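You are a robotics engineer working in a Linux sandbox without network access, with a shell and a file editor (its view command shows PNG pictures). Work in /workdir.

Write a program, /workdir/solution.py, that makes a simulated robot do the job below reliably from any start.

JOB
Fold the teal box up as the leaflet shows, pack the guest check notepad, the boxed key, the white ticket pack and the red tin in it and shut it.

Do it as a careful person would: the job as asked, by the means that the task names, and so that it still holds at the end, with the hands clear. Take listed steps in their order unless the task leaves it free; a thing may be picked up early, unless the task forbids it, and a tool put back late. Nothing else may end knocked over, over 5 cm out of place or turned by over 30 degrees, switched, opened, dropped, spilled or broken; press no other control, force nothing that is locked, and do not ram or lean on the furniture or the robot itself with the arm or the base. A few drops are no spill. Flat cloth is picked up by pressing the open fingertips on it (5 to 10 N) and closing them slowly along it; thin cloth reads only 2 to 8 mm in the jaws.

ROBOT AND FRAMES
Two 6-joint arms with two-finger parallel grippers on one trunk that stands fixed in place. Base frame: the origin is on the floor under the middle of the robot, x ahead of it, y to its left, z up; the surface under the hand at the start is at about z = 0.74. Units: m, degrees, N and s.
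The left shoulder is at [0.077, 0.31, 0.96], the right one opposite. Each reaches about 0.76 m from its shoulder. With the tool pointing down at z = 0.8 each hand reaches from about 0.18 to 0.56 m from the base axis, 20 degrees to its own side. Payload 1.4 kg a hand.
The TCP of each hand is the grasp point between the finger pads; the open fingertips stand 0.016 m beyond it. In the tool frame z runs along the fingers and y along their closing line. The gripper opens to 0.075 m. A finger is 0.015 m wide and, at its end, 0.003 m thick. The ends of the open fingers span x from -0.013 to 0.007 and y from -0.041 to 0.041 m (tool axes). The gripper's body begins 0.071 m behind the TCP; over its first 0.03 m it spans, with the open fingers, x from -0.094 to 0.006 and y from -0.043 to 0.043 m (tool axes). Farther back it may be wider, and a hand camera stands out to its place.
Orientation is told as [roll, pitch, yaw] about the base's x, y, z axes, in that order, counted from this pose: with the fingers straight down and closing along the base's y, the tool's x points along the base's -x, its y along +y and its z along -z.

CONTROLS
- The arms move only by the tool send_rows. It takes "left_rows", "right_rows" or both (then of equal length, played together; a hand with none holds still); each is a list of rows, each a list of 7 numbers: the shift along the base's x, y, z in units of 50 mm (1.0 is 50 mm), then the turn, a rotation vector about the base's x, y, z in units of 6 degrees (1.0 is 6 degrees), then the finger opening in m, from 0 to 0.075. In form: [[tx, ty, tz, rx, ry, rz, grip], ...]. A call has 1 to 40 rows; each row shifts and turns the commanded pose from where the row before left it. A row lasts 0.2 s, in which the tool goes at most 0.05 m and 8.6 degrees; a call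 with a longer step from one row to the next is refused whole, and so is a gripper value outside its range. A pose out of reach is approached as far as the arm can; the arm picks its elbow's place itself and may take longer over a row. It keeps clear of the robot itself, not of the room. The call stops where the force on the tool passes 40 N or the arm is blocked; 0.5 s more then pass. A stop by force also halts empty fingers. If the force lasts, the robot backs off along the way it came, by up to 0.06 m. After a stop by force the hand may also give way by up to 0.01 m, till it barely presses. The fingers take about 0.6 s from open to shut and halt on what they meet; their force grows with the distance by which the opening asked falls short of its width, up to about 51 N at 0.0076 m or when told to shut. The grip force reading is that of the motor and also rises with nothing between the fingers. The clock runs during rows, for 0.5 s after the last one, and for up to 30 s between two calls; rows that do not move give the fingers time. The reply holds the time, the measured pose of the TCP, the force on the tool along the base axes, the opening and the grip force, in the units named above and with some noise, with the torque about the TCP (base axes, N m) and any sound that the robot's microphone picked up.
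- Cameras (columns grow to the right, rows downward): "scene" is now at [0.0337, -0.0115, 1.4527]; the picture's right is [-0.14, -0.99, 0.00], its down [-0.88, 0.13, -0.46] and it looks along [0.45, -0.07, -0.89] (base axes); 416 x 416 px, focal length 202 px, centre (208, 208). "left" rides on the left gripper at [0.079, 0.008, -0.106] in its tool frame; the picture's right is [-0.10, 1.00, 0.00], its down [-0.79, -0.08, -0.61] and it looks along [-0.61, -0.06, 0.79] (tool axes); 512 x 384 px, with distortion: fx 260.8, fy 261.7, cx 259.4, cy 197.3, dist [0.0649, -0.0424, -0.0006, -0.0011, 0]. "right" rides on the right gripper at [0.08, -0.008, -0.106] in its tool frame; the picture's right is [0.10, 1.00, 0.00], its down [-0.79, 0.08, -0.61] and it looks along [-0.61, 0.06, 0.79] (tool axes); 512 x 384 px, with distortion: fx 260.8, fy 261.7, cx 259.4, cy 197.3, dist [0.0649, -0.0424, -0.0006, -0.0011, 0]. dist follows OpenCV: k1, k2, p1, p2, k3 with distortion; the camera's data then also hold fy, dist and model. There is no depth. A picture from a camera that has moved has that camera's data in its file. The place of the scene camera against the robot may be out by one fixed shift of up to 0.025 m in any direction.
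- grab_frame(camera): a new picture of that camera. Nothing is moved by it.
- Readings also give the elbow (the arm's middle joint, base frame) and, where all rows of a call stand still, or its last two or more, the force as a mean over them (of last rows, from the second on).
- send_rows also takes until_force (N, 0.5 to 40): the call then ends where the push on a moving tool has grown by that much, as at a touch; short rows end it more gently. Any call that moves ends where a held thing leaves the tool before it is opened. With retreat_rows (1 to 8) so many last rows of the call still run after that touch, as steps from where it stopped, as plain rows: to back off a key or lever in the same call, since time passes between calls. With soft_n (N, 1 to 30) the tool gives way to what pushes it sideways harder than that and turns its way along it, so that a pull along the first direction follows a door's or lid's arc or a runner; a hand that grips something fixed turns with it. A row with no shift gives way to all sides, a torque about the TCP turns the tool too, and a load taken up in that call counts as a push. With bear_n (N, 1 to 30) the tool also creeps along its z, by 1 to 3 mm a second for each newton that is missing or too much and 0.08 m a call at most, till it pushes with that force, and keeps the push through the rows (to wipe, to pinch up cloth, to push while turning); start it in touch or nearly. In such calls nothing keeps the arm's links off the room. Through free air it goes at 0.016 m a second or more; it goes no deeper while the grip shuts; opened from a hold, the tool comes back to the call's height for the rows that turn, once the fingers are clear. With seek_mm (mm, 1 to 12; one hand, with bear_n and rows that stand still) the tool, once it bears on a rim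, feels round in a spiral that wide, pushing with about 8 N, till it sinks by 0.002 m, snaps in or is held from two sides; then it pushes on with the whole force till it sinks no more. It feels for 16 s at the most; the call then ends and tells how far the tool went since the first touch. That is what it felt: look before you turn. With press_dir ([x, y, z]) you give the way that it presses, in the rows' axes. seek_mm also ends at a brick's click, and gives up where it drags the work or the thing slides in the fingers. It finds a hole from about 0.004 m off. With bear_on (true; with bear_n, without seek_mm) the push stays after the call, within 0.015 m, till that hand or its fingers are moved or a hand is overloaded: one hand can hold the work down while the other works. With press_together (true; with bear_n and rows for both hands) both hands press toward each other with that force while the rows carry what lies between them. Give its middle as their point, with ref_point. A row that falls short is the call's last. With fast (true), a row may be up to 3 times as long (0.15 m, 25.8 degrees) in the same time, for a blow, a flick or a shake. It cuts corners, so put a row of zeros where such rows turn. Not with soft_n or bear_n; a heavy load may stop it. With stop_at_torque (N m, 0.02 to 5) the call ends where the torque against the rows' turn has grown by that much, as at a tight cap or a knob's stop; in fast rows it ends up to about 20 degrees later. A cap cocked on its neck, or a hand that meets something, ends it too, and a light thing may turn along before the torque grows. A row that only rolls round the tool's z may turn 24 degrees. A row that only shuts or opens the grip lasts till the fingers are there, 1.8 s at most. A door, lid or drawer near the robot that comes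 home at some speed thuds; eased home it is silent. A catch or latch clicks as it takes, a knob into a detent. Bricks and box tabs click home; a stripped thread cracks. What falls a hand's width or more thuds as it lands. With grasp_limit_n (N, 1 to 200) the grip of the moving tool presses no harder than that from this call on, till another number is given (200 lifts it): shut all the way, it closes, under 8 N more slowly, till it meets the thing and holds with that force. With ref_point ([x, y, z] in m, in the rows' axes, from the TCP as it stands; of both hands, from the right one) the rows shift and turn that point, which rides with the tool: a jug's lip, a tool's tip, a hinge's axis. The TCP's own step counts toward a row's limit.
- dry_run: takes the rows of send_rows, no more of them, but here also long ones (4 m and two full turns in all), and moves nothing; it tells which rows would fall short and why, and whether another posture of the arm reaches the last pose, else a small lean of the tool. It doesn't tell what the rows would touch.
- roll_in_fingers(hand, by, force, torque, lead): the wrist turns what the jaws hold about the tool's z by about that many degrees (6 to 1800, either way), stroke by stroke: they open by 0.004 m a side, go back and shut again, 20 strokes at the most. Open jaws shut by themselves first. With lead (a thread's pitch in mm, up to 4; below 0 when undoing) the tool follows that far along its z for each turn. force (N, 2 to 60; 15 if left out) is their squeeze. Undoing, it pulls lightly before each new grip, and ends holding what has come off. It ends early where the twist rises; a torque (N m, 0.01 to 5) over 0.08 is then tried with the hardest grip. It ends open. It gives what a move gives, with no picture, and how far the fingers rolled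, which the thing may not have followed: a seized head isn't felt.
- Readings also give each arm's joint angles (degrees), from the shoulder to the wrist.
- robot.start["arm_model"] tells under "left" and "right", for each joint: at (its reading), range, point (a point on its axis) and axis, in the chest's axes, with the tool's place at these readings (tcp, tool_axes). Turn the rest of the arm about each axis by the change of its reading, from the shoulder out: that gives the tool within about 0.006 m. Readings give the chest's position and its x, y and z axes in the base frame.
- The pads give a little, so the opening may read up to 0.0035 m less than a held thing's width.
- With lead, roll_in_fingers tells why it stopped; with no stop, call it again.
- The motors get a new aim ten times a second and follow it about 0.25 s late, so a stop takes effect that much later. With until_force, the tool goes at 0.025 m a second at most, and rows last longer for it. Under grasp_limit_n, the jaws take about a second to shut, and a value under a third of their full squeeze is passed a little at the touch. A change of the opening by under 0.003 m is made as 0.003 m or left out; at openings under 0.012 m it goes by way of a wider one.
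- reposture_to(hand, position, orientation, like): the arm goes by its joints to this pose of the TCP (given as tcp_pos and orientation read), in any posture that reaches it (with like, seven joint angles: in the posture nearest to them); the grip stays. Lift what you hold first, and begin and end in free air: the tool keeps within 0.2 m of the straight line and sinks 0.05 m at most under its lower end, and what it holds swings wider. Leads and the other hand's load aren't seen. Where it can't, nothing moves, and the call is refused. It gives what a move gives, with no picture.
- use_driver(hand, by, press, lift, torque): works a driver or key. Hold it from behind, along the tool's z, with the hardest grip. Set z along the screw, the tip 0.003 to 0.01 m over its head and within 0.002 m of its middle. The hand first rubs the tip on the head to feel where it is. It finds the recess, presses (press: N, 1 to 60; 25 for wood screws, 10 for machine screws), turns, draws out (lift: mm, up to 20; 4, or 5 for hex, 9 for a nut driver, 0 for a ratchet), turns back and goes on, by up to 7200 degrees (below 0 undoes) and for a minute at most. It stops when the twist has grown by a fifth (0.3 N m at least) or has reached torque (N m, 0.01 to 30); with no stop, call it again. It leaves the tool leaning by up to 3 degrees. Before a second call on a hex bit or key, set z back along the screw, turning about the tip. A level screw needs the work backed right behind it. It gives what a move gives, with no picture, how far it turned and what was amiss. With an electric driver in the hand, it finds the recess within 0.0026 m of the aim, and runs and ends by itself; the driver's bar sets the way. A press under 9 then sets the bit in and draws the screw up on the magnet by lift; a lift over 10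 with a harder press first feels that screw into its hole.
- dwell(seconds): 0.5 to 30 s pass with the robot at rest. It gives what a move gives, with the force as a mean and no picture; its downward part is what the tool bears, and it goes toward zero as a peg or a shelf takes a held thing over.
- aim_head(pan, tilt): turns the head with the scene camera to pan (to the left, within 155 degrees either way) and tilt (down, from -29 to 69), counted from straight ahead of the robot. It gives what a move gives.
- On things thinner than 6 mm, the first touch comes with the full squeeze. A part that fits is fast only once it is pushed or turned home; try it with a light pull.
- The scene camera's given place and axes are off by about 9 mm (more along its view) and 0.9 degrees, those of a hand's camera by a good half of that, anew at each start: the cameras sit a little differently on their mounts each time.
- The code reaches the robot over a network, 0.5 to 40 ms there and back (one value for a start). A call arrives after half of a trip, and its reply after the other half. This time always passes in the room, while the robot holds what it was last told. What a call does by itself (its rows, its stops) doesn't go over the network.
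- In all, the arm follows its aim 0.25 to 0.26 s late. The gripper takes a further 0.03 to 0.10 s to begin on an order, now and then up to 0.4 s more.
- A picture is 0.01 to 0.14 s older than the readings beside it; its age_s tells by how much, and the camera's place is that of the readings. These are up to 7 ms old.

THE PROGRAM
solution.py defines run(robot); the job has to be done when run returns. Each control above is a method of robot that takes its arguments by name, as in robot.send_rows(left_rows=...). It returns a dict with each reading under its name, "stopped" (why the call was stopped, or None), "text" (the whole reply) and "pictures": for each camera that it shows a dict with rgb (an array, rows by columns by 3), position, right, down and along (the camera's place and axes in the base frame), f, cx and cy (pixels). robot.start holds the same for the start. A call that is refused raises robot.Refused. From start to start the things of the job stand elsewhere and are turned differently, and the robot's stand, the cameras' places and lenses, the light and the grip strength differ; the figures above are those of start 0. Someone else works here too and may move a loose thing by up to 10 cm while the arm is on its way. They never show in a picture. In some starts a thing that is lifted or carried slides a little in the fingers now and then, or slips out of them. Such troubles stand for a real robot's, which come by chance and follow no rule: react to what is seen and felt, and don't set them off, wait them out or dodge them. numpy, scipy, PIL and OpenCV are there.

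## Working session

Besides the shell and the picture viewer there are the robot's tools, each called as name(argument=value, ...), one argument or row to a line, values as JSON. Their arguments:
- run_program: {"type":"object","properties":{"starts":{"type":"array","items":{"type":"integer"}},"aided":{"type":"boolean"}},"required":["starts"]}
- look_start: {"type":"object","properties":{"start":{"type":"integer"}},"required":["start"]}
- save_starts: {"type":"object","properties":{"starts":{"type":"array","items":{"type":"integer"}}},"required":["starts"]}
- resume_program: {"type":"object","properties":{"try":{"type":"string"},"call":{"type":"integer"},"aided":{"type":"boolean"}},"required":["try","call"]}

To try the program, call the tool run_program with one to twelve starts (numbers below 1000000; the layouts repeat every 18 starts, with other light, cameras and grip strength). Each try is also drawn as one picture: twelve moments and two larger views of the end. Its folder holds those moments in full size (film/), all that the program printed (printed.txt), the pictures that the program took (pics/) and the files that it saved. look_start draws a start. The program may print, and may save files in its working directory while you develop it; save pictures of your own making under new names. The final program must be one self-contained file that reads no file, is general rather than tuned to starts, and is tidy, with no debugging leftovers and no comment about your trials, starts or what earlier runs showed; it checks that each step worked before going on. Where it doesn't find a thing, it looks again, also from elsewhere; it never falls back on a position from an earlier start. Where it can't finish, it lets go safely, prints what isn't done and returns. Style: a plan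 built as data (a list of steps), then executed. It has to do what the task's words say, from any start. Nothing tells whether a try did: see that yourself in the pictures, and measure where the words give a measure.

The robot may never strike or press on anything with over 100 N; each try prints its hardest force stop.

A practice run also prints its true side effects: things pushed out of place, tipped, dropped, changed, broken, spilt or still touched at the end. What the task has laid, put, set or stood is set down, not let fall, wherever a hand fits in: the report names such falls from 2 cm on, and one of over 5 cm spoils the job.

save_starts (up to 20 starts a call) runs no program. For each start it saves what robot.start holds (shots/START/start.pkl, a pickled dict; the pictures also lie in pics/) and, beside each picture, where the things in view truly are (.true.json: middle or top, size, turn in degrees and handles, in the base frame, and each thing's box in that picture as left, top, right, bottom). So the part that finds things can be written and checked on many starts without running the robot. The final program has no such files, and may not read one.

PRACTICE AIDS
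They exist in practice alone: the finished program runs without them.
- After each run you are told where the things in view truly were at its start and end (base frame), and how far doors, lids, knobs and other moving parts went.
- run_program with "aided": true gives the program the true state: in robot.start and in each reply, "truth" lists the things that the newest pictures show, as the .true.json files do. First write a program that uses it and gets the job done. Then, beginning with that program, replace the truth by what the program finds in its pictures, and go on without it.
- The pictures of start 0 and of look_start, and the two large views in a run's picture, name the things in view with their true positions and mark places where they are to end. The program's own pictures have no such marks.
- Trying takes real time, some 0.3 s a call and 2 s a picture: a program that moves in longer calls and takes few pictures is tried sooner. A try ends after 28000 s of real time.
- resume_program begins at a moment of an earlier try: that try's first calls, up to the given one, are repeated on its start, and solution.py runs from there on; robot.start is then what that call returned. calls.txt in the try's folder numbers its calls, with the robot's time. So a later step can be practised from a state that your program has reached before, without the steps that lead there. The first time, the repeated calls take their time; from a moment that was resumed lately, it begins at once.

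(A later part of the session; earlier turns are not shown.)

View /workdir/tmp/a.png

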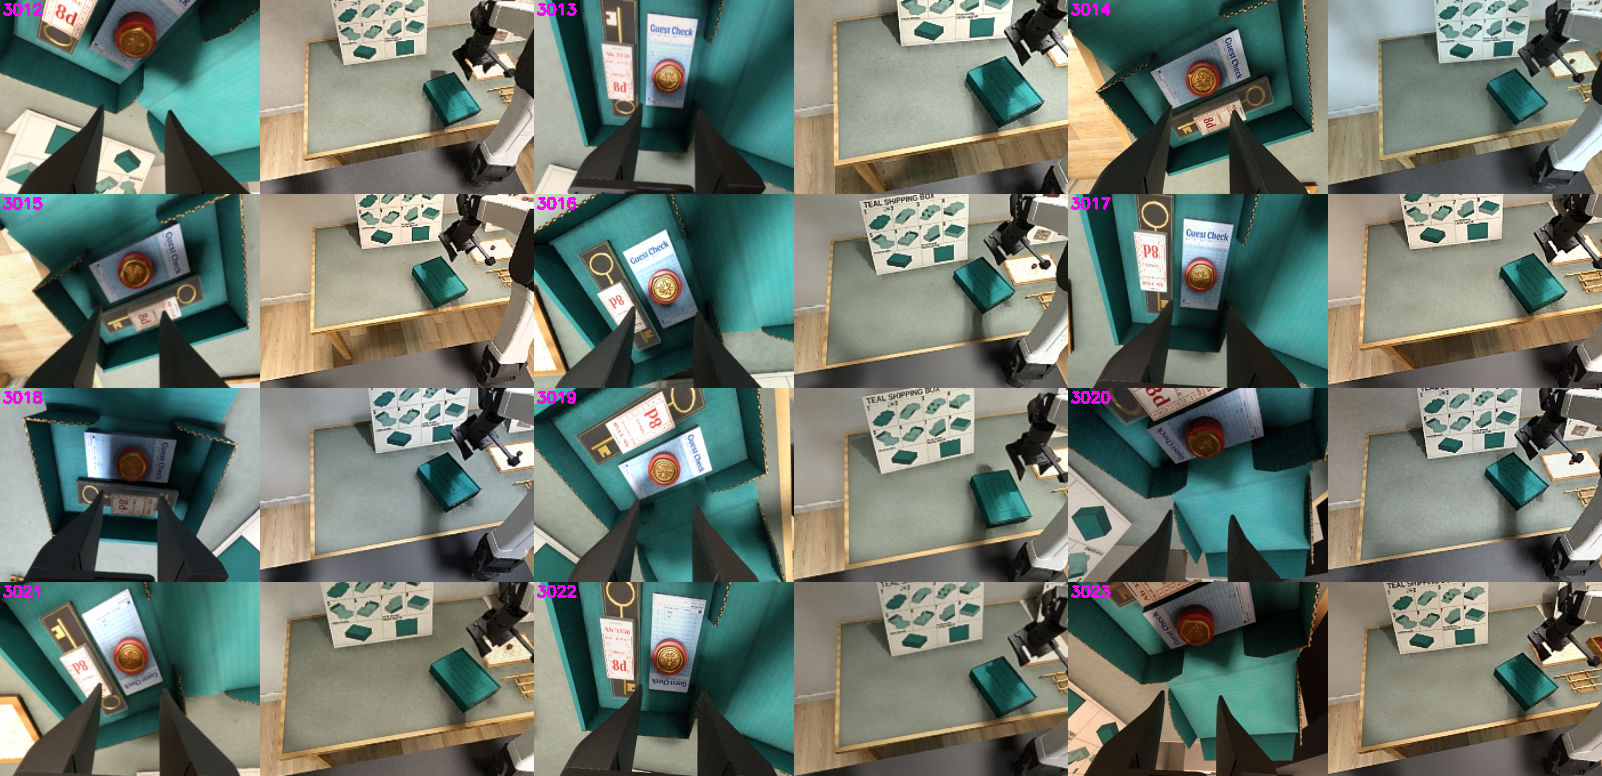

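```bash
cd /workdir && sed -n '/STEP 2 /,/STEP 6 /p' runs/109_start3013/dev.txt | cut -c1-150; sed -n '1,/^def fold_side/p' src/fold.py
```

```text
#41 STEP 2 fold up one side t=73
#42   spot boxed key scene (0.339,0.013,90) 1.40 
#42  carry boxed key left 0 cost 0.0 room 99 merit 16.3 (0.339,0.013,90) -> (0.340,0.090,90)
#44   spot boxed key left (0.339,0.011,88) 1.41 
#54   spot boxed key left (0.338,0.087,90) 1.45 
#56   see (0.446,-0.276,-9) shares [0.89]  
#56  choose the side+ right side+ along -0.020 slant 0 flip 1 cost 0.6 room 30 merit 6.8
#59   see right (0.448,-0.276,-9) shares [0.83]  
#62    side+ planted [-17   0  58  -2] lean -1.7 gap 74.8 0.1 F [-1  0 15] 0.04 
#67    side+ pry [-6  1 27 15] lean 22.6 gap 36.0 0.0 F [ 2  0 10] 0.16 
#68  choose the side+ right side+ along -0.020 slant 0 flip 1 cost 0.6 room 30 merit 5.3
#71   see right (0.453,-0.278,-9) shares [0.83, 0.83, 0.77, 0.72] [196, 196, 167, 127] side+:0>1
#74    side+ planted [-17   0  58  -2] lean -1.6 gap 74.8 0.1 F [ 2  0 16] 0.54 
#79    side+ pry [-5  1 22 12] lean 22.2 gap 29.3 0.0 F [-1  0 11] 0.04 
#80  choose the side+ right side+ along 0.020 slant 15 flip 1 cost 5.6 room 13 merit 2.0
#83   see right (0.456,-0.280,-9) shares [0.83, 0.79, 0.78, 0.71] [191, 184, 175, 115] side+:0>3
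#86    side+ planted [-17   1  57  -1] lean -1.4 gap 74.8 0.0 F [ 1  1 16] 0.45 
#91    side+ pry [-4  2 16 10] lean 22.1 gap 22.3 0.1 F [-3  0 12] 0.05 
#92  choose the side+ right side+ along 0.020 slant 15 flip 1 cost 5.6 room 13 merit -3.1
#95   see right (0.464,-0.283,-9) shares [0.8, 0.77, 0.77, 0.7] [181, 179, 174, 110] side+:0>3
#95  arrange take_stance (0.464,-0.283,-9) worth -117.8 best 12.0 (0.435,-0.280,-9) gain 129.5
#95  choose the box to shift it right  cost 0.0 room 30 merit 12.0
#95  nudge [-0.029  0.003  0.   ] (0.464,-0.283,-9)
#102   see right (0.439,-0.281,-9) shares [0.84]  
#102  arrange take_stance (0.439,-0.281,-9) worth 12.0 best 12.0 (0.435,-0.280,-9) gain -0.0
#102  choose the side+ right side+ along 0.000 slant 0 flip 1 cost 0.0 room 30 merit 10.1
#105   see right (0.440,-0.282,-9) shares [0.82]  
#108    side+ planted [-17   0  58  -2] lean -1.7 gap 74.8 0.1 F [-3  0 15] 0.39 
#111   ! stop ['pry', 'take_panel', 'fold_panel'] stopped in row 1 (right hand): the force on the tool passed its limit at 40 N (the readings are from
#112    side+ pry [-11   4  52   9] lean 4.4 gap 64.1 0.1 F [0 0 0] 0.02 
#113  choose the side+ right side+ along 0.000 slant 0 flip 1 cost 0.0 room 30 merit 10.0
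#116   see right (0.441,-0.282,-9) shares [0.78, 0.78, 0.74, 0.69] [173, 174, 153, 104] side+:0>1
#119    side+ planted [-15   0  59  -3] lean -2.0 gap 74.8 0.1 F [-3  0 15] -0.52 
#124    side+ pry [-7  1 31 16] lean 22.7 gap 40.9 0.0 F [ 0 -1 13] 0.22 
#125  choose the side+ right side+ along 0.000 slant 0 flip 1 cost 0.0 room 30 merit 9.5
#128   see right (0.444,-0.284,-9) shares [0.76, 0.76, 0.76, 0.7] [181, 181, 180, 136] side+:0>8
#131    side+ planted [-16   0  59  -2] lean -1.7 gap 74.8 0.0 F [-1  0 14] 0.11 
#137    side+ pry [-4  3 39 26] lean 29.7 gap 48.4 10.0 F [3 0 9] 0.24 
#138  choose the side+ right side+ along 0.000 slant 0 flip 1 cost 0.0 room 30 merit 7.4
#141   see right (0.443,-0.284,-9) shares [0.77, 0.77] [186, 183] side+:13>14
#148    side+ climbed [-8 41 -7 41] lean -1.9 gap 0.9 58.3 F [-1  0  6] 0.08 
#150    side+ held [-26  34 -25  35] lean 30.6 gap 0.9 57.9 F [-1  0  7] -0.08 
#153  choose the side+ right side+ along -0.020 slant 0 flip 1 cost 0.6 room 30 merit 8.3
#156   see right (0.437,-0.281,-10) shares [0.83]  
#160    side+ pinned [-42   0  22   2] lean 1.6 gap 63.5 0.1 F [-1 -1 16] 0.47 
#166    side+ swept [-42   0 -26  12] lean 37.7 gap 20.3 1.9 F [0 1 9] -0.16 
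#168  choose the side+ right side+ along 0.000 slant 0 flip 1 cost 0.0 room 30 merit 10.4
#171   see right (0.437,-0.281,-10) shares [0.8, 0.74] [184, 142] side+:87>88
#171 STEP 3 turn the box so that its lid is on the left t=291
#171 STEP 4 fold up the other side t=291
#171  arrange fold_panel (0.437,-0.281,-10) worth 2.0 best 12.0 (0.420,-0.280,45) gain 8.9
#173   spot boxed key scene (0.339,0.087,90) 1.61 
#173  carry boxed key left 30 cost 6.0 room 99 merit -4.6 (0.339,0.087,90) -> (0.615,0.065,150)
#175   spot boxed key left (0.337,0.090,90) 1.23 
#185   spot boxed key left (0.609,0.066,150) 1.09 
#187   see (0.436,-0.281,-10) shares [0.91]  
#187  slide right side+ along 0.000 slant 0 flip 1 cost 0.0 room 30 (0.436,-0.281,-10) -> (0.420,-0.280,45)
#190   see right (0.436,-0.281,-10) shares [0.83]  
#197   see right (0.419,-0.277,44) shares [0.8]  
#197  arrange fold_panel (0.419,-0.277,44) worth 12.0 best 12.0 (0.420,-0.280,45) gain -0.0
#197  choose the side- right side- along 0.000 slant 0 flip -1 cost 0.0 room 30 merit 10.0
#200   see right (0.420,-0.279,44) shares [0.83]  
#203    side- planted [-11   1  64   0] lean -0.8 gap 74.8 0.1 F [ 0  0 15] 0.27 
#209    side- pry [ 2  2 11  7] lean 27.4 gap 10.7 0.1 F [ 0 -1 14] 0.03 
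#210  choose the side- right side- along 0.000 slant 0 flip -1 cost 0.0 room 30 merit 9.7
#213   see right (0.416,-0.284,44) shares [0.82, 0.82, 0.79, 0.72] [201, 202, 192, 128] side-:0>7
#216    side- planted [-12   2  62   0] lean -0.9 gap 74.5 0.0 F [-1  0 15] -0.04 
#222    side- pry [ 0  3 43 27] lean 29.9 gap 49.0 12.2 F [ 1  0 18] 0.41 
#223  choose the side- right side- along -0.020 slant 0 flip -1 cost 0.6 room 30 merit 8.1
#226   see right (0.420,-0.281,44) shares [0.82, 0.8] [194, 192] side-:13>10
#233    side- climbed [-7 46 -7 46] lean -1.9 gap 0.9 57.3 F [-1  0  8] 0.09 
#235    side- held [-28  39 -27  39] lean 31.0 gap 0.9 58.2 F [1 0 6] -0.08 
#238  choose the side- right side- along 0.000 slant 0 flip -1 cost 0.0 room 30 merit 10.1
#241   see right (0.427,-0.273,44) shares [0.81]  
#245    side- pinned [-38   1  25   4] lean 2.2 gap 63.5 0.0 F [ 0  1 17] 0.61 
#250   ! stop ['overbend', 'fold_panel', 'fold_side'] stopped in row 1 (right hand): the held thing left the tool; the commanded pose is now the measu
#255    side- swept [-33   1 -26   7] lean 38.1 gap 9.3 0.1 F [ 2  0 11] -0.03 
#257  choose the side- right side- along 0.000 slant 0 flip -1 cost 0.0 room 30 merit 7.6
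#260   see right (0.438,-0.255,46) shares [0.81]  
#264    side- pinned [-37   1  27   4] lean 2.5 gap 63.8 0.1 F [-1  1 18] 0.58 
#271    side- swept [-34   1 -21  11] lean 39.1 gap 16.5 3.0 F [ 1  1 12] -0.15 
#273  choose the side- right side- along 0.000 slant 15 flip -1 cost 5.0 room 30 merit 7.0
#276   see right (0.438,-0.254,47) shares [0.78, 0.75] [161, 152] side-:87>87
#276 STEP 5 loosen the inner wall t=464
#276  arrange loosen_inner_wall (0.438,-0.254,47) worth 8.7 best 12.0 (0.435,-0.260,40) gain 3.2
#276  slide right side- along 0.000 slant 0 flip -1 cost 0.0 room 30 (0.438,-0.254,47) -> (0.435,-0.260,40)
#279   see right (0.439,-0.255,47) shares [0.74]  
#286   see right (0.437,-0.257,40) shares [0.75]  
#286  arrange loosen_inner_wall (0.437,-0.257,40) worth 12.0 best 12.0 (0.435,-0.260,40) gain -0.0
#286  choose the inner right inner along -0.034 slant 0 flip -1 cost 1.0 room 27 merit 9.7
#289   see right (0.438,-0.256,41) shares [0.72]  
#292    inner planted [-14   1  61  -2] lean -1.6 gap 74.8 0.1 F [ 1  0 15] 0.24 
#297    inner pry [ 1  1 14  6] lean 21.5 gap 13.6 0.0 F [-4  1 16] -0.11 
#298  choose the inner right inner along -0.034 slant 0 flip -1 cost 1.0 room 27 merit 9.6
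#301   see right (0.443,-0.261,41) shares [0.71, 0.71, 0.65, 0.62] [172, 171, 144, 103] inner:0>0
#304    inner planted [-15   0  59  -2] lean -1.6 gap 74.2 0.0 F [ 0  0 16] 0.05 
#309    inner pry [ 2  1 18  8] lean 22.5 gap 17.4 0.1 F [ 1  2 14] 0.11 
#310  choose the inner right inner along -0.034 slant 0 flip -1 cost 1.0 room 27 merit 6.8
#313   see right (0.448,-0.265,41) shares [0.71, 0.7, 0.65, 0.62] [155, 155, 135, 93] inner:0>1
#316    inner planted [-15   1  60  -1] lean -1.5 gap 74.8 0.1 F [ 4  3 15] 0.53 
#322    inner pry [1 1 9 8] lean 36.4 gap 11.0 0.1 F [0 0 9] -0.09 
#323  choose the inner right inner along -0.034 slant 0 flip -1 cost 1.0 room 27 merit 3.9
#326   see right (0.453,-0.268,42) shares [0.73, 0.72, 0.69, 0.66] [179, 179, 167, 132] inner:0>1
#329    inner planted [-16   0  59  -2] lean -1.6 gap 75.1 0.0 F [-3 -2 16] -0.01 
#334   ! stop ['pry', 'take_panel', 'loosen_inner_wall'] stopped in row 3 (right hand): the force on the tool passed its limit at 40 N (the readings a
#335    inner pry [-5  6 49 29] lean 23.6 gap 58.6 0.1 F [ 3  2 -2] 0.01 
#336  choose the inner right inner along -0.015 slant 15 flip -1 cost 10.4 room 15 merit 1.4
#339   see right (0.453,-0.270,42) shares [0.67, 0.66, 0.65, 0.65] [128, 127, 104, 104] inner:0>-0
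#342    inner planted [-14   2  60   0] lean -1.3 gap 74.5 0.1 F [ 2  1 16] 0.10 
#348    inner pry [-2  2 12 13] lean 36.8 gap 18.3 0.0 F [-1  0  5] -0.19 
#349  choose the inner right inner along -0.015 slant 15 flip -1 cost 10.4 room 15 merit 1.3
#352   see right (0.454,-0.273,42) shares [0.81, 0.81, 0.76, 0.7] [168, 168, 181, 143] inner:0>-1
#355    inner planted [-14   2  60   0] lean -1.3 gap 74.5 0.1 F [ 3  2 16] 0.39 
#359    inner pry [-1  2 21  6] lean 10.5 gap 22.9 0.1 F [-3 -1 18] 0.14 
#360  choose the inner right inner along -0.015 slant 15 flip -1 cost 10.4 room 15 merit 1.1
#363   see right (0.457,-0.277,42) shares [0.75, 0.73, 0.69, 0.66] [161, 170, 176, 141] inner:0>16
#370    inner climbed [-13  11 -13  11] lean -3.2 gap 0.0 44.1 F [1 0 0] -0.01 
#371  choose the inner right inner along -0.034 slant 15 flip -1 cost 11.0 room 18 merit 1.0
#374   see right (0.444,-0.265,42) shares [0.76, 0.7, 0.69] [181, 161, 138] inner:5>-1
#377    inner planted [-13   2  62   0] lean -1.3 gap 74.8 0.0 F [-1 -1 15] 0.01 
#383    inner pry [1 3 9 9] lean 36.6 gap 10.1 0.0 F [3 3 5] -0.07 
#384  choose the inner right inner along -0.034 slant 0 flip -1 cost 1.0 room 27 merit 5.8
#387   see right (0.448,-0.270,42) shares [0.72, 0.72, 0.67, 0.63] [208, 208, 180, 136] inner:5>1
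#390    inner planted [-16   0  59  -2] lean -1.7 gap 75.1 0.1 F [-2 -1 15] -0.09 
#396    inner pry [-2  2  6  8] lean 36.6 gap 10.1 0.2 F [2 3 9] -0.04 
#397  choose the inner right inner along -0.034 slant 0 flip -1 cost 1.0 room 27 merit 3.4
#400   see right (0.454,-0.272,42) shares [0.66, 0.65, 0.64, 0.64] [131, 130, 114, 110] inner:5>6
#403    inner planted [-14   0  61  -2] lean -1.6 gap 75.1 0.0 F [ 0 -1 16] 0.02 
#409    inner pry [ 0  2 12 11] lean 37.3 gap 15.1 0.0 F [3 1 9] -0.03 
#410  choose the inner right inner along -0.015 slant 15 flip -1 cost 10.4 room 15 merit 1.1
#413   see right (0.455,-0.277,42) shares [0.74, 0.72, 0.69, 0.66] [191, 188, 168, 127] inner:5>-0
#416    inner planted [-13   2  61   0] lean -1.4 gap 74.5 0.1 F [-3  0 16] -0.03 
#422    inner pry [-1  5 36 35] lean 39.0 gap 47.0 9.3 F [3 0 9] 0.16 
#423  choose the inner right inner along -0.034 slant 15 flip -1 cost 11.0 room 18 merit 1.0
#426   see right (0.455,-0.277,42) shares [0.78, 0.74] [206, 202] inner:13>8
#433    inner climbed [-3 46 -2 46] lean -1.0 gap 1.2 42.3 F [ 0  1 10] 0.10 
#435    inner held [-2 46 -1 46] lean -0.9 gap 0.9 42.0 F [2 0 6] 0.07 
#440   see right (0.443,-0.264,42) shares [0.75]  
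#440 STEP 6 turn in the ears t=728


EARS = ('front ear+', 'back ear+', 'back ear-', 'front ear-')
HEEL = np.array([-.06, 0, -.055])

# For each kind of panel: where along its crease it may be taken, and how far the hand leans over with it.
# The flap is left well short of square, since its spring against the front wall is what keeps the lid shut.
FOLDS = {'side': ((0, -.02, .02), 32), 'inner': ((0, -.015, .015, -.034, .034), 0),
         'wing': ((.215, .205, .225), 32), 'flap': ((0, .02, -.02, .04), 16)}
PIN = (-.04, CARD / 2)
SWEEP = np.linspace((2, .064), (38, .037), 9)
SQUEEZE = (.031, .026, .021, .017, .013, .009)
PINCHED = .017
PRESS = 21
EAR_BEND = 153

# How the front wall stands after it was pulled up, after the inner wall was rolled but did not hold, and when it is locked.
RAISED = {'front': 50, 'top': 2, 'inner': 46}
SPRUNG = {'front': 51, 'top': 22, 'inner': 68}, {'front': 53, 'top': 46, 'inner': 64}
LOCKED = {'front': 90, 'top': 88, 'inner': 92, 'front ear-': 90, 'front ear+': 90, 'side-': 89, 'side+': 89}


def set_after(bend):
    """The angle that a crease springs back to after it was held bent that far."""
    return .635 * bend - 6.3


def panel_ways(box, name, pry_lean=30, also=lambda s: []):
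    places, lean = FOLDS[name.rstrip('+-')]
    others = rim_points(box, [n for n in NAMES if name not in carried_by(n)], .012)
    for along, slant, flip in itertools.product(places, (0, -15, 15, -30, 30), (1, -1)):
        s = Stance(box, name, along, slant, flip)
        wide = [s.pose(-2, (.025, 0)), s.pose(pry_lean, (-.01, 0), -OPEN / 2), s.pose(0, (.025, .07))]
        narrow = [s.pose(lean, polar(.035, 90 + lean)), s.pose(0, (0, .11))]
        if lean > 20:
            wide.append(s.pose(0, PIN, -OPEN / 2))
            narrow.append(s.pose(SWEEP[-1][0], PIN, -PINCHED / 2))
        room = min(clear_of(others, wide, OPEN), clear_of(others, narrow, .018))
        yield Way(s, 'right', wide + narrow + also(s), abs(slant) / 3 + 30 * abs(along - places[0]), room,
                  [s.point((-.002, 0)), s.point((.063, 0))], PRESS)


def hover(job, s):
    job.rig.travel({'right': s.pose(0, (.025, .07))}, grip={'right': OPEN}, height=TABLE + .14, rest=2)
    job.observe('right')
    s.anchor(job.box)


def take_stance(job, name, ways):
    """Hovers over a panel, with the box laid anew if it lies badly for that."""
    for _ in range(3):
        if max(job.merit(way)[0] for way in ways(job.box)) < -50:
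            arrange(job, ways(job.box))
        before = job.box.T
        way = job.best(ways(job.box), f'the {name}')
        hover(job, way.how)
        if job.merit(way, (job.box.T @ inv(before))[None])[0] > -50:
            return way.how
    raise Failed(f'the box does not stay where a hand gets at the {name}')


def plant(job, s, x, gap, lean):
    """Brings the inner fingertip to just over the card at a place. Gives the place that has to be aimed at for that."""
    aim = x
    for _ in range(3):
        job.right([s.pose(lean, (aim, .012), -gap / 2)], gap)
        job.right([s.pose(lean, (aim, .003), -gap / 2)], step=.006, rest=1)
        miss = s.tip(job.rig, -gap / 2)[0] - x
        if abs(miss) < .003:
            break
        aim -= .8 * miss
    return aim


def check_footing(job, s, lean=0):
    rig = job.rig
    if abs(s.tip(rig, -rig.gap('right') / 2)[1] - CARD) > .008 or abs(s.lean(rig) - lean) > 5:
        raise Failed(f'the fingertips found no level footing at the {s.name}')


def pry(job, s, most):
    """Bends a flat panel up a little: one fingertip holds the card down, the other lifts the panel by its cut edge.
    Tells how far the hand leant with the edge still on the fingertip."""
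    rig, inside = job.rig, .014
    wide = min(OPEN, s.length + inside + .008)
    aim = plant(job, s, -inside, wide, -1.5)
    job.right([s.pressing(force, -1.5, (aim, CARD / 2), -wide / 2, (0, -s.flip * wide / 4, TIP)) for force in (3, 16)], step=.025, rest=1)
    trace(job, s, 'planted')
    check_footing(job, s)
    job.right(gap=0, grasp_limit_n=8, rest=3)
    gap, held, lag = rig.gap('right'), 0, 0
    place = (s.tip(rig, -gap / 2)[0], CARD / 2)
    stages = [[0, 2], [4], [8, 12], [16, 20, 24], *np.array_split(np.arange(27, most + 1, 3), most // 20)]
    for leans, limit in zip(stages, (9, 10, 12, 11, 10, 11)):
        job.right([s.pressing(PRESS, lean + lag, place, -gap / 2) for lean in leans], grasp_limit_n=limit, turn=8.4)
        trace(job, s, 'prying')
        if rig.gap('right') < s.length - .012 or rig.reply['stopped']:
            break
        if rig.gap('right') > s.length - .009 and rig.reply['right_grip_force'] > 3:
            held = s.lean(rig)
        lag = np.clip(lag + .5 * (leans[-1] - s.lean(rig)), 0, 4)
    trace(job, s, 'pry', True)
    lean, place = s.lean(rig), (s.tip(rig, -rig.gap('right') / 2)[0], CARD / 2)
    easing = [s.pressing(force, share * lean, place, -OPEN / 2) for force, share in ((10, .8), (5, .6), (2, .4), (0, .2))]
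    job.right(easing + [s.pose(0, (place[0], z), -OPEN / 2) for z in (.01, .06)], OPEN, rest=1)
    return held


def climb(job, s):
    """Shuts the jaws on a panel that stands up a little, rising with it till it is upright between them."""
    start = job.box.angles[s.name]
    depth = s.length * np.sin(np.radians(min(start + 2, 22))) + .001
    stages = [(gap, np.degrees(np.arctan2(depth, gap))) for gap in (s.length - .008, .036, .028, .021, .015, .009, 0)]
    path, gaps = zip(*[(s.pressing(6 * (start < 30), 0, polar(s.length, angle) - (0, depth), gap / 2), gap)
                       for gap, angle in stages if angle > min(start, 85) - 8])
    if start < 30:
        aim = plant(job, s, -.010, OPEN, -1)
        job.right([s.pressing(5, -1, (aim, CARD / 2), -OPEN / 2)], step=.008, rest=1)
        check_footing(job, s)
    else:
        out, up = polar(s.length, start)
        job.right([s.pose(0, (out / 2, z)) for z in (.07, up - depth)], out + .028, step=.02, rest=1)
    job.right(path[:1] * 4, gaps[0] + np.linspace(.0105, 0, 4), grasp_limit_n=200, rest=2)
    job.right(path[1:] or path, gaps[1:] or gaps, rest=1)
    for limit in (45, 200):
        job.right(gap=0, grasp_limit_n=limit)
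    trace(job, s, 'climbed', True)
    return job.holds_card() and s.tip(job.rig)[1] > s.length / 2


def take_panel(job, name, ways, pry_lean=30):
    """Ends with the panel upright between the jaws, and gives the hand's stance."""
    for _ in range(12):
        s = take_stance(job, name, ways)
        if job.box.angles[name] < 10:
            job.expect({}, {name: 15}, {name: 32}, {name: 50})
            if pry(job, s, pry_lean) > pry_lean - 9:
                job.expect({name: 13}, {name: 30})
        elif climb(job, s):
            return s
        else:
            job.right([s.pose(0, (.025, .06))], OPEN, rest=2)
            job.expect({name: 5}, {name: 35}, {name: 55})
    raise Failed(f'the fingers did not get hold of the {name}')


def bend(job, s, lean, seconds, result):
    """Leans over with the panel in the jaws, holds it there a while, and lets it spring back to the result."""
    x, radius = s.tip(job.rig)
    s.K = s.K @ frame(None, [x, 0, 0])
    job.expect({s.name: result}, {s.name: result - 25}, {s.name: 15})
    job.right([s.pressing(6, tilt, polar(radius, 90 + tilt)) for tilt in np.linspace(0, lean, 6)[1:]], rest=2)
    job.rig.call('dwell', seconds=seconds)
    if job.holds_card() and s.lean(job.rig) > lean - 8:
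        job.expect({})
    trace(job, s, 'held', True)
    job.right([s.pose(tilt, polar(radius, 90 + tilt)) for tilt in np.linspace(lean, 0, 5)[1:]])
    job.right([s.pose(0, polar(radius, angle)) for angle in (86, 80)], .03, rest=1)
    job.right([s.pose(0, (.01, .08))], rest=2)


def overbend(job, s):
    """One fingertip pins the card down while the other sweeps the panel over, so far that it springs back to square.
    Tells whether the panel was felt to come to its stop."""
    rig, (leans, gaps) = job.rig, SWEEP.T
    job.right([s.pose(0, (-.03, up), -OPEN / 2) for up in (.07, .028)], OPEN, step=.025)
    pin = np.array([plant(job, s, PIN[0], gaps[0], leans[0]), CARD / 2])
    job.right([s.pressing(force, leans[0], pin, -gaps[0] / 2) for force in (3, 18)], step=.02, rest=1)
    trace(job, s, 'pinned')
    check_footing(job, s, leans[0])
    path = [s.pressing(PRESS, lean, pin, -gap / 2) for lean, gap in SWEEP]
    steady, met = job.right(path, gaps, rest=1, grasp_limit_n=200), False
    for gap in SQUEEZE:
        if steady and not met:
            steady = job.right([s.pressing(PRESS, leans[-1], pin, -PINCHED / 2)], gap, rest=1)
            met = rig.reply['right_grip_force'] > 1.8 and rig.call('dwell', seconds=1)['right_grip_force'] > 1.3
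    if steady:
        rig.call('dwell', seconds=10)
        trace(job, s, 'swept', True)
        job.right(path[::-2], gaps[::-2], turn=8.4)
    job.right([s.pose(0, pin + (0, up), -gaps[0] / 2) for up in (.003, .01, .09)], gaps[0], step=.025, rest=2)
    return steady and met


def fold_panel(job, name):
    """Folds up a side, a wing or the flap."""
    def ways(box):
        return panel_ways(box, name)

    _, lean = FOLDS[name.rstrip('+-')]
    bent = set_after(90 + lean)
    wanted = bent if name == 'flap' else 87 if name in SIDES else 92
    if job.box.angles[name] >= wanted - 10 and not job.doubts:
        return
    arrange(job, ways(job.box))
    job.rig.park('left')
    if job.box.angles[name] < 50:
        bend(job, take_panel(job, name, ways), lean, 8 if wanted == bent else 1, bent)
    for tries in range(5):
        s = take_stance(job, name, ways)
        leans_out = name != 'flap' and tries < 3 and job.measured[name] < wanted - 3.5
        if job.box.angles[name] >= wanted - 10 and not leans_out:
            return
        if job.box.angles[name] < 50 or tries == 4:
            break
        job.expect({name: 76})
        if overbend(job, s):
            job.expect({name: wanted}, {name: 64})
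    raise Failed(f'the {name} did not stay up')


def fold_side(job, count):
```

```bash
cd /workdir && ls && cat final.sh && cat build.sh && wc -l src/*.py && diff -rq src old/src20
```

```text
__pycache__
build.sh
dev.txt
final.sh
old
pics
runs
shots
solution.py
src
start0
tmp
#!/bin/bash
cd /workdir/src; cat $(cat ORDER) | grep -v '^ *\(note\|trace\)(' > ../solution.py
cd ..; python3 -m py_compile solution.py && grep -n "note(\|trace(\|say(" solution.py; wc -l solution.py
#!/bin/bash
# build.sh [EXPERIMENT [RUN CALL [STEP]]]
cd /workdir/src; cat $(cat ORDER) dev.py $1 > ../solution.py
python3 - "$2" "$3" "$4" >> ../solution.py <<'P'
import sys,pickle,glob,base64,zlib,numpy as np
if sys.argv[1]:
    n=int(sys.argv[2]);a=dict(pickle.load(open((glob.glob(f'/workdir/runs/{sys.argv[1]}/log.pkl') or glob.glob(f'/workdir/runs/{sys.argv[1]}*/log.pkl'))[0],'rb'))[n-1]['after'],n=n)
    if a['table']: a['table']={k:(v.astype(np.float16).astype(np.float32) if getattr(v,'ndim',0)==2 and v.dtype==float else v) for k,v in a['table'].items() if k!='cells'}
    if sys.argv[3]: a['step']=int(sys.argv[3])
    print('\n\nRESUME =',repr(base64.b64encode(zlib.compress(pickle.dumps(a))).decode()))
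else: print('\n\nRESUME = None')
P
python3 -m py_compile ../solution.py
    92 src/body.py
    80 src/box.py
   105 src/calib.py
    56 src/cam.py
   174 src/dev.py
    31 src/e_drag.py
    32 src/e_dry.py
    24 src/e_off.py
    18 src/e_push.py
    12 src/e_rows.py
    25 src/e_slip.py
     4 src/e_survey.py
    27 src/e_tmp.py
   166 src/fit.py
   481 src/fold.py
   295 src/job.py
   142 src/kin.py
   436 src/pack.py
    79 src/plan.py
   187 src/rig.py
   154 src/shut.py
   158 src/table.py
  2778 total
```

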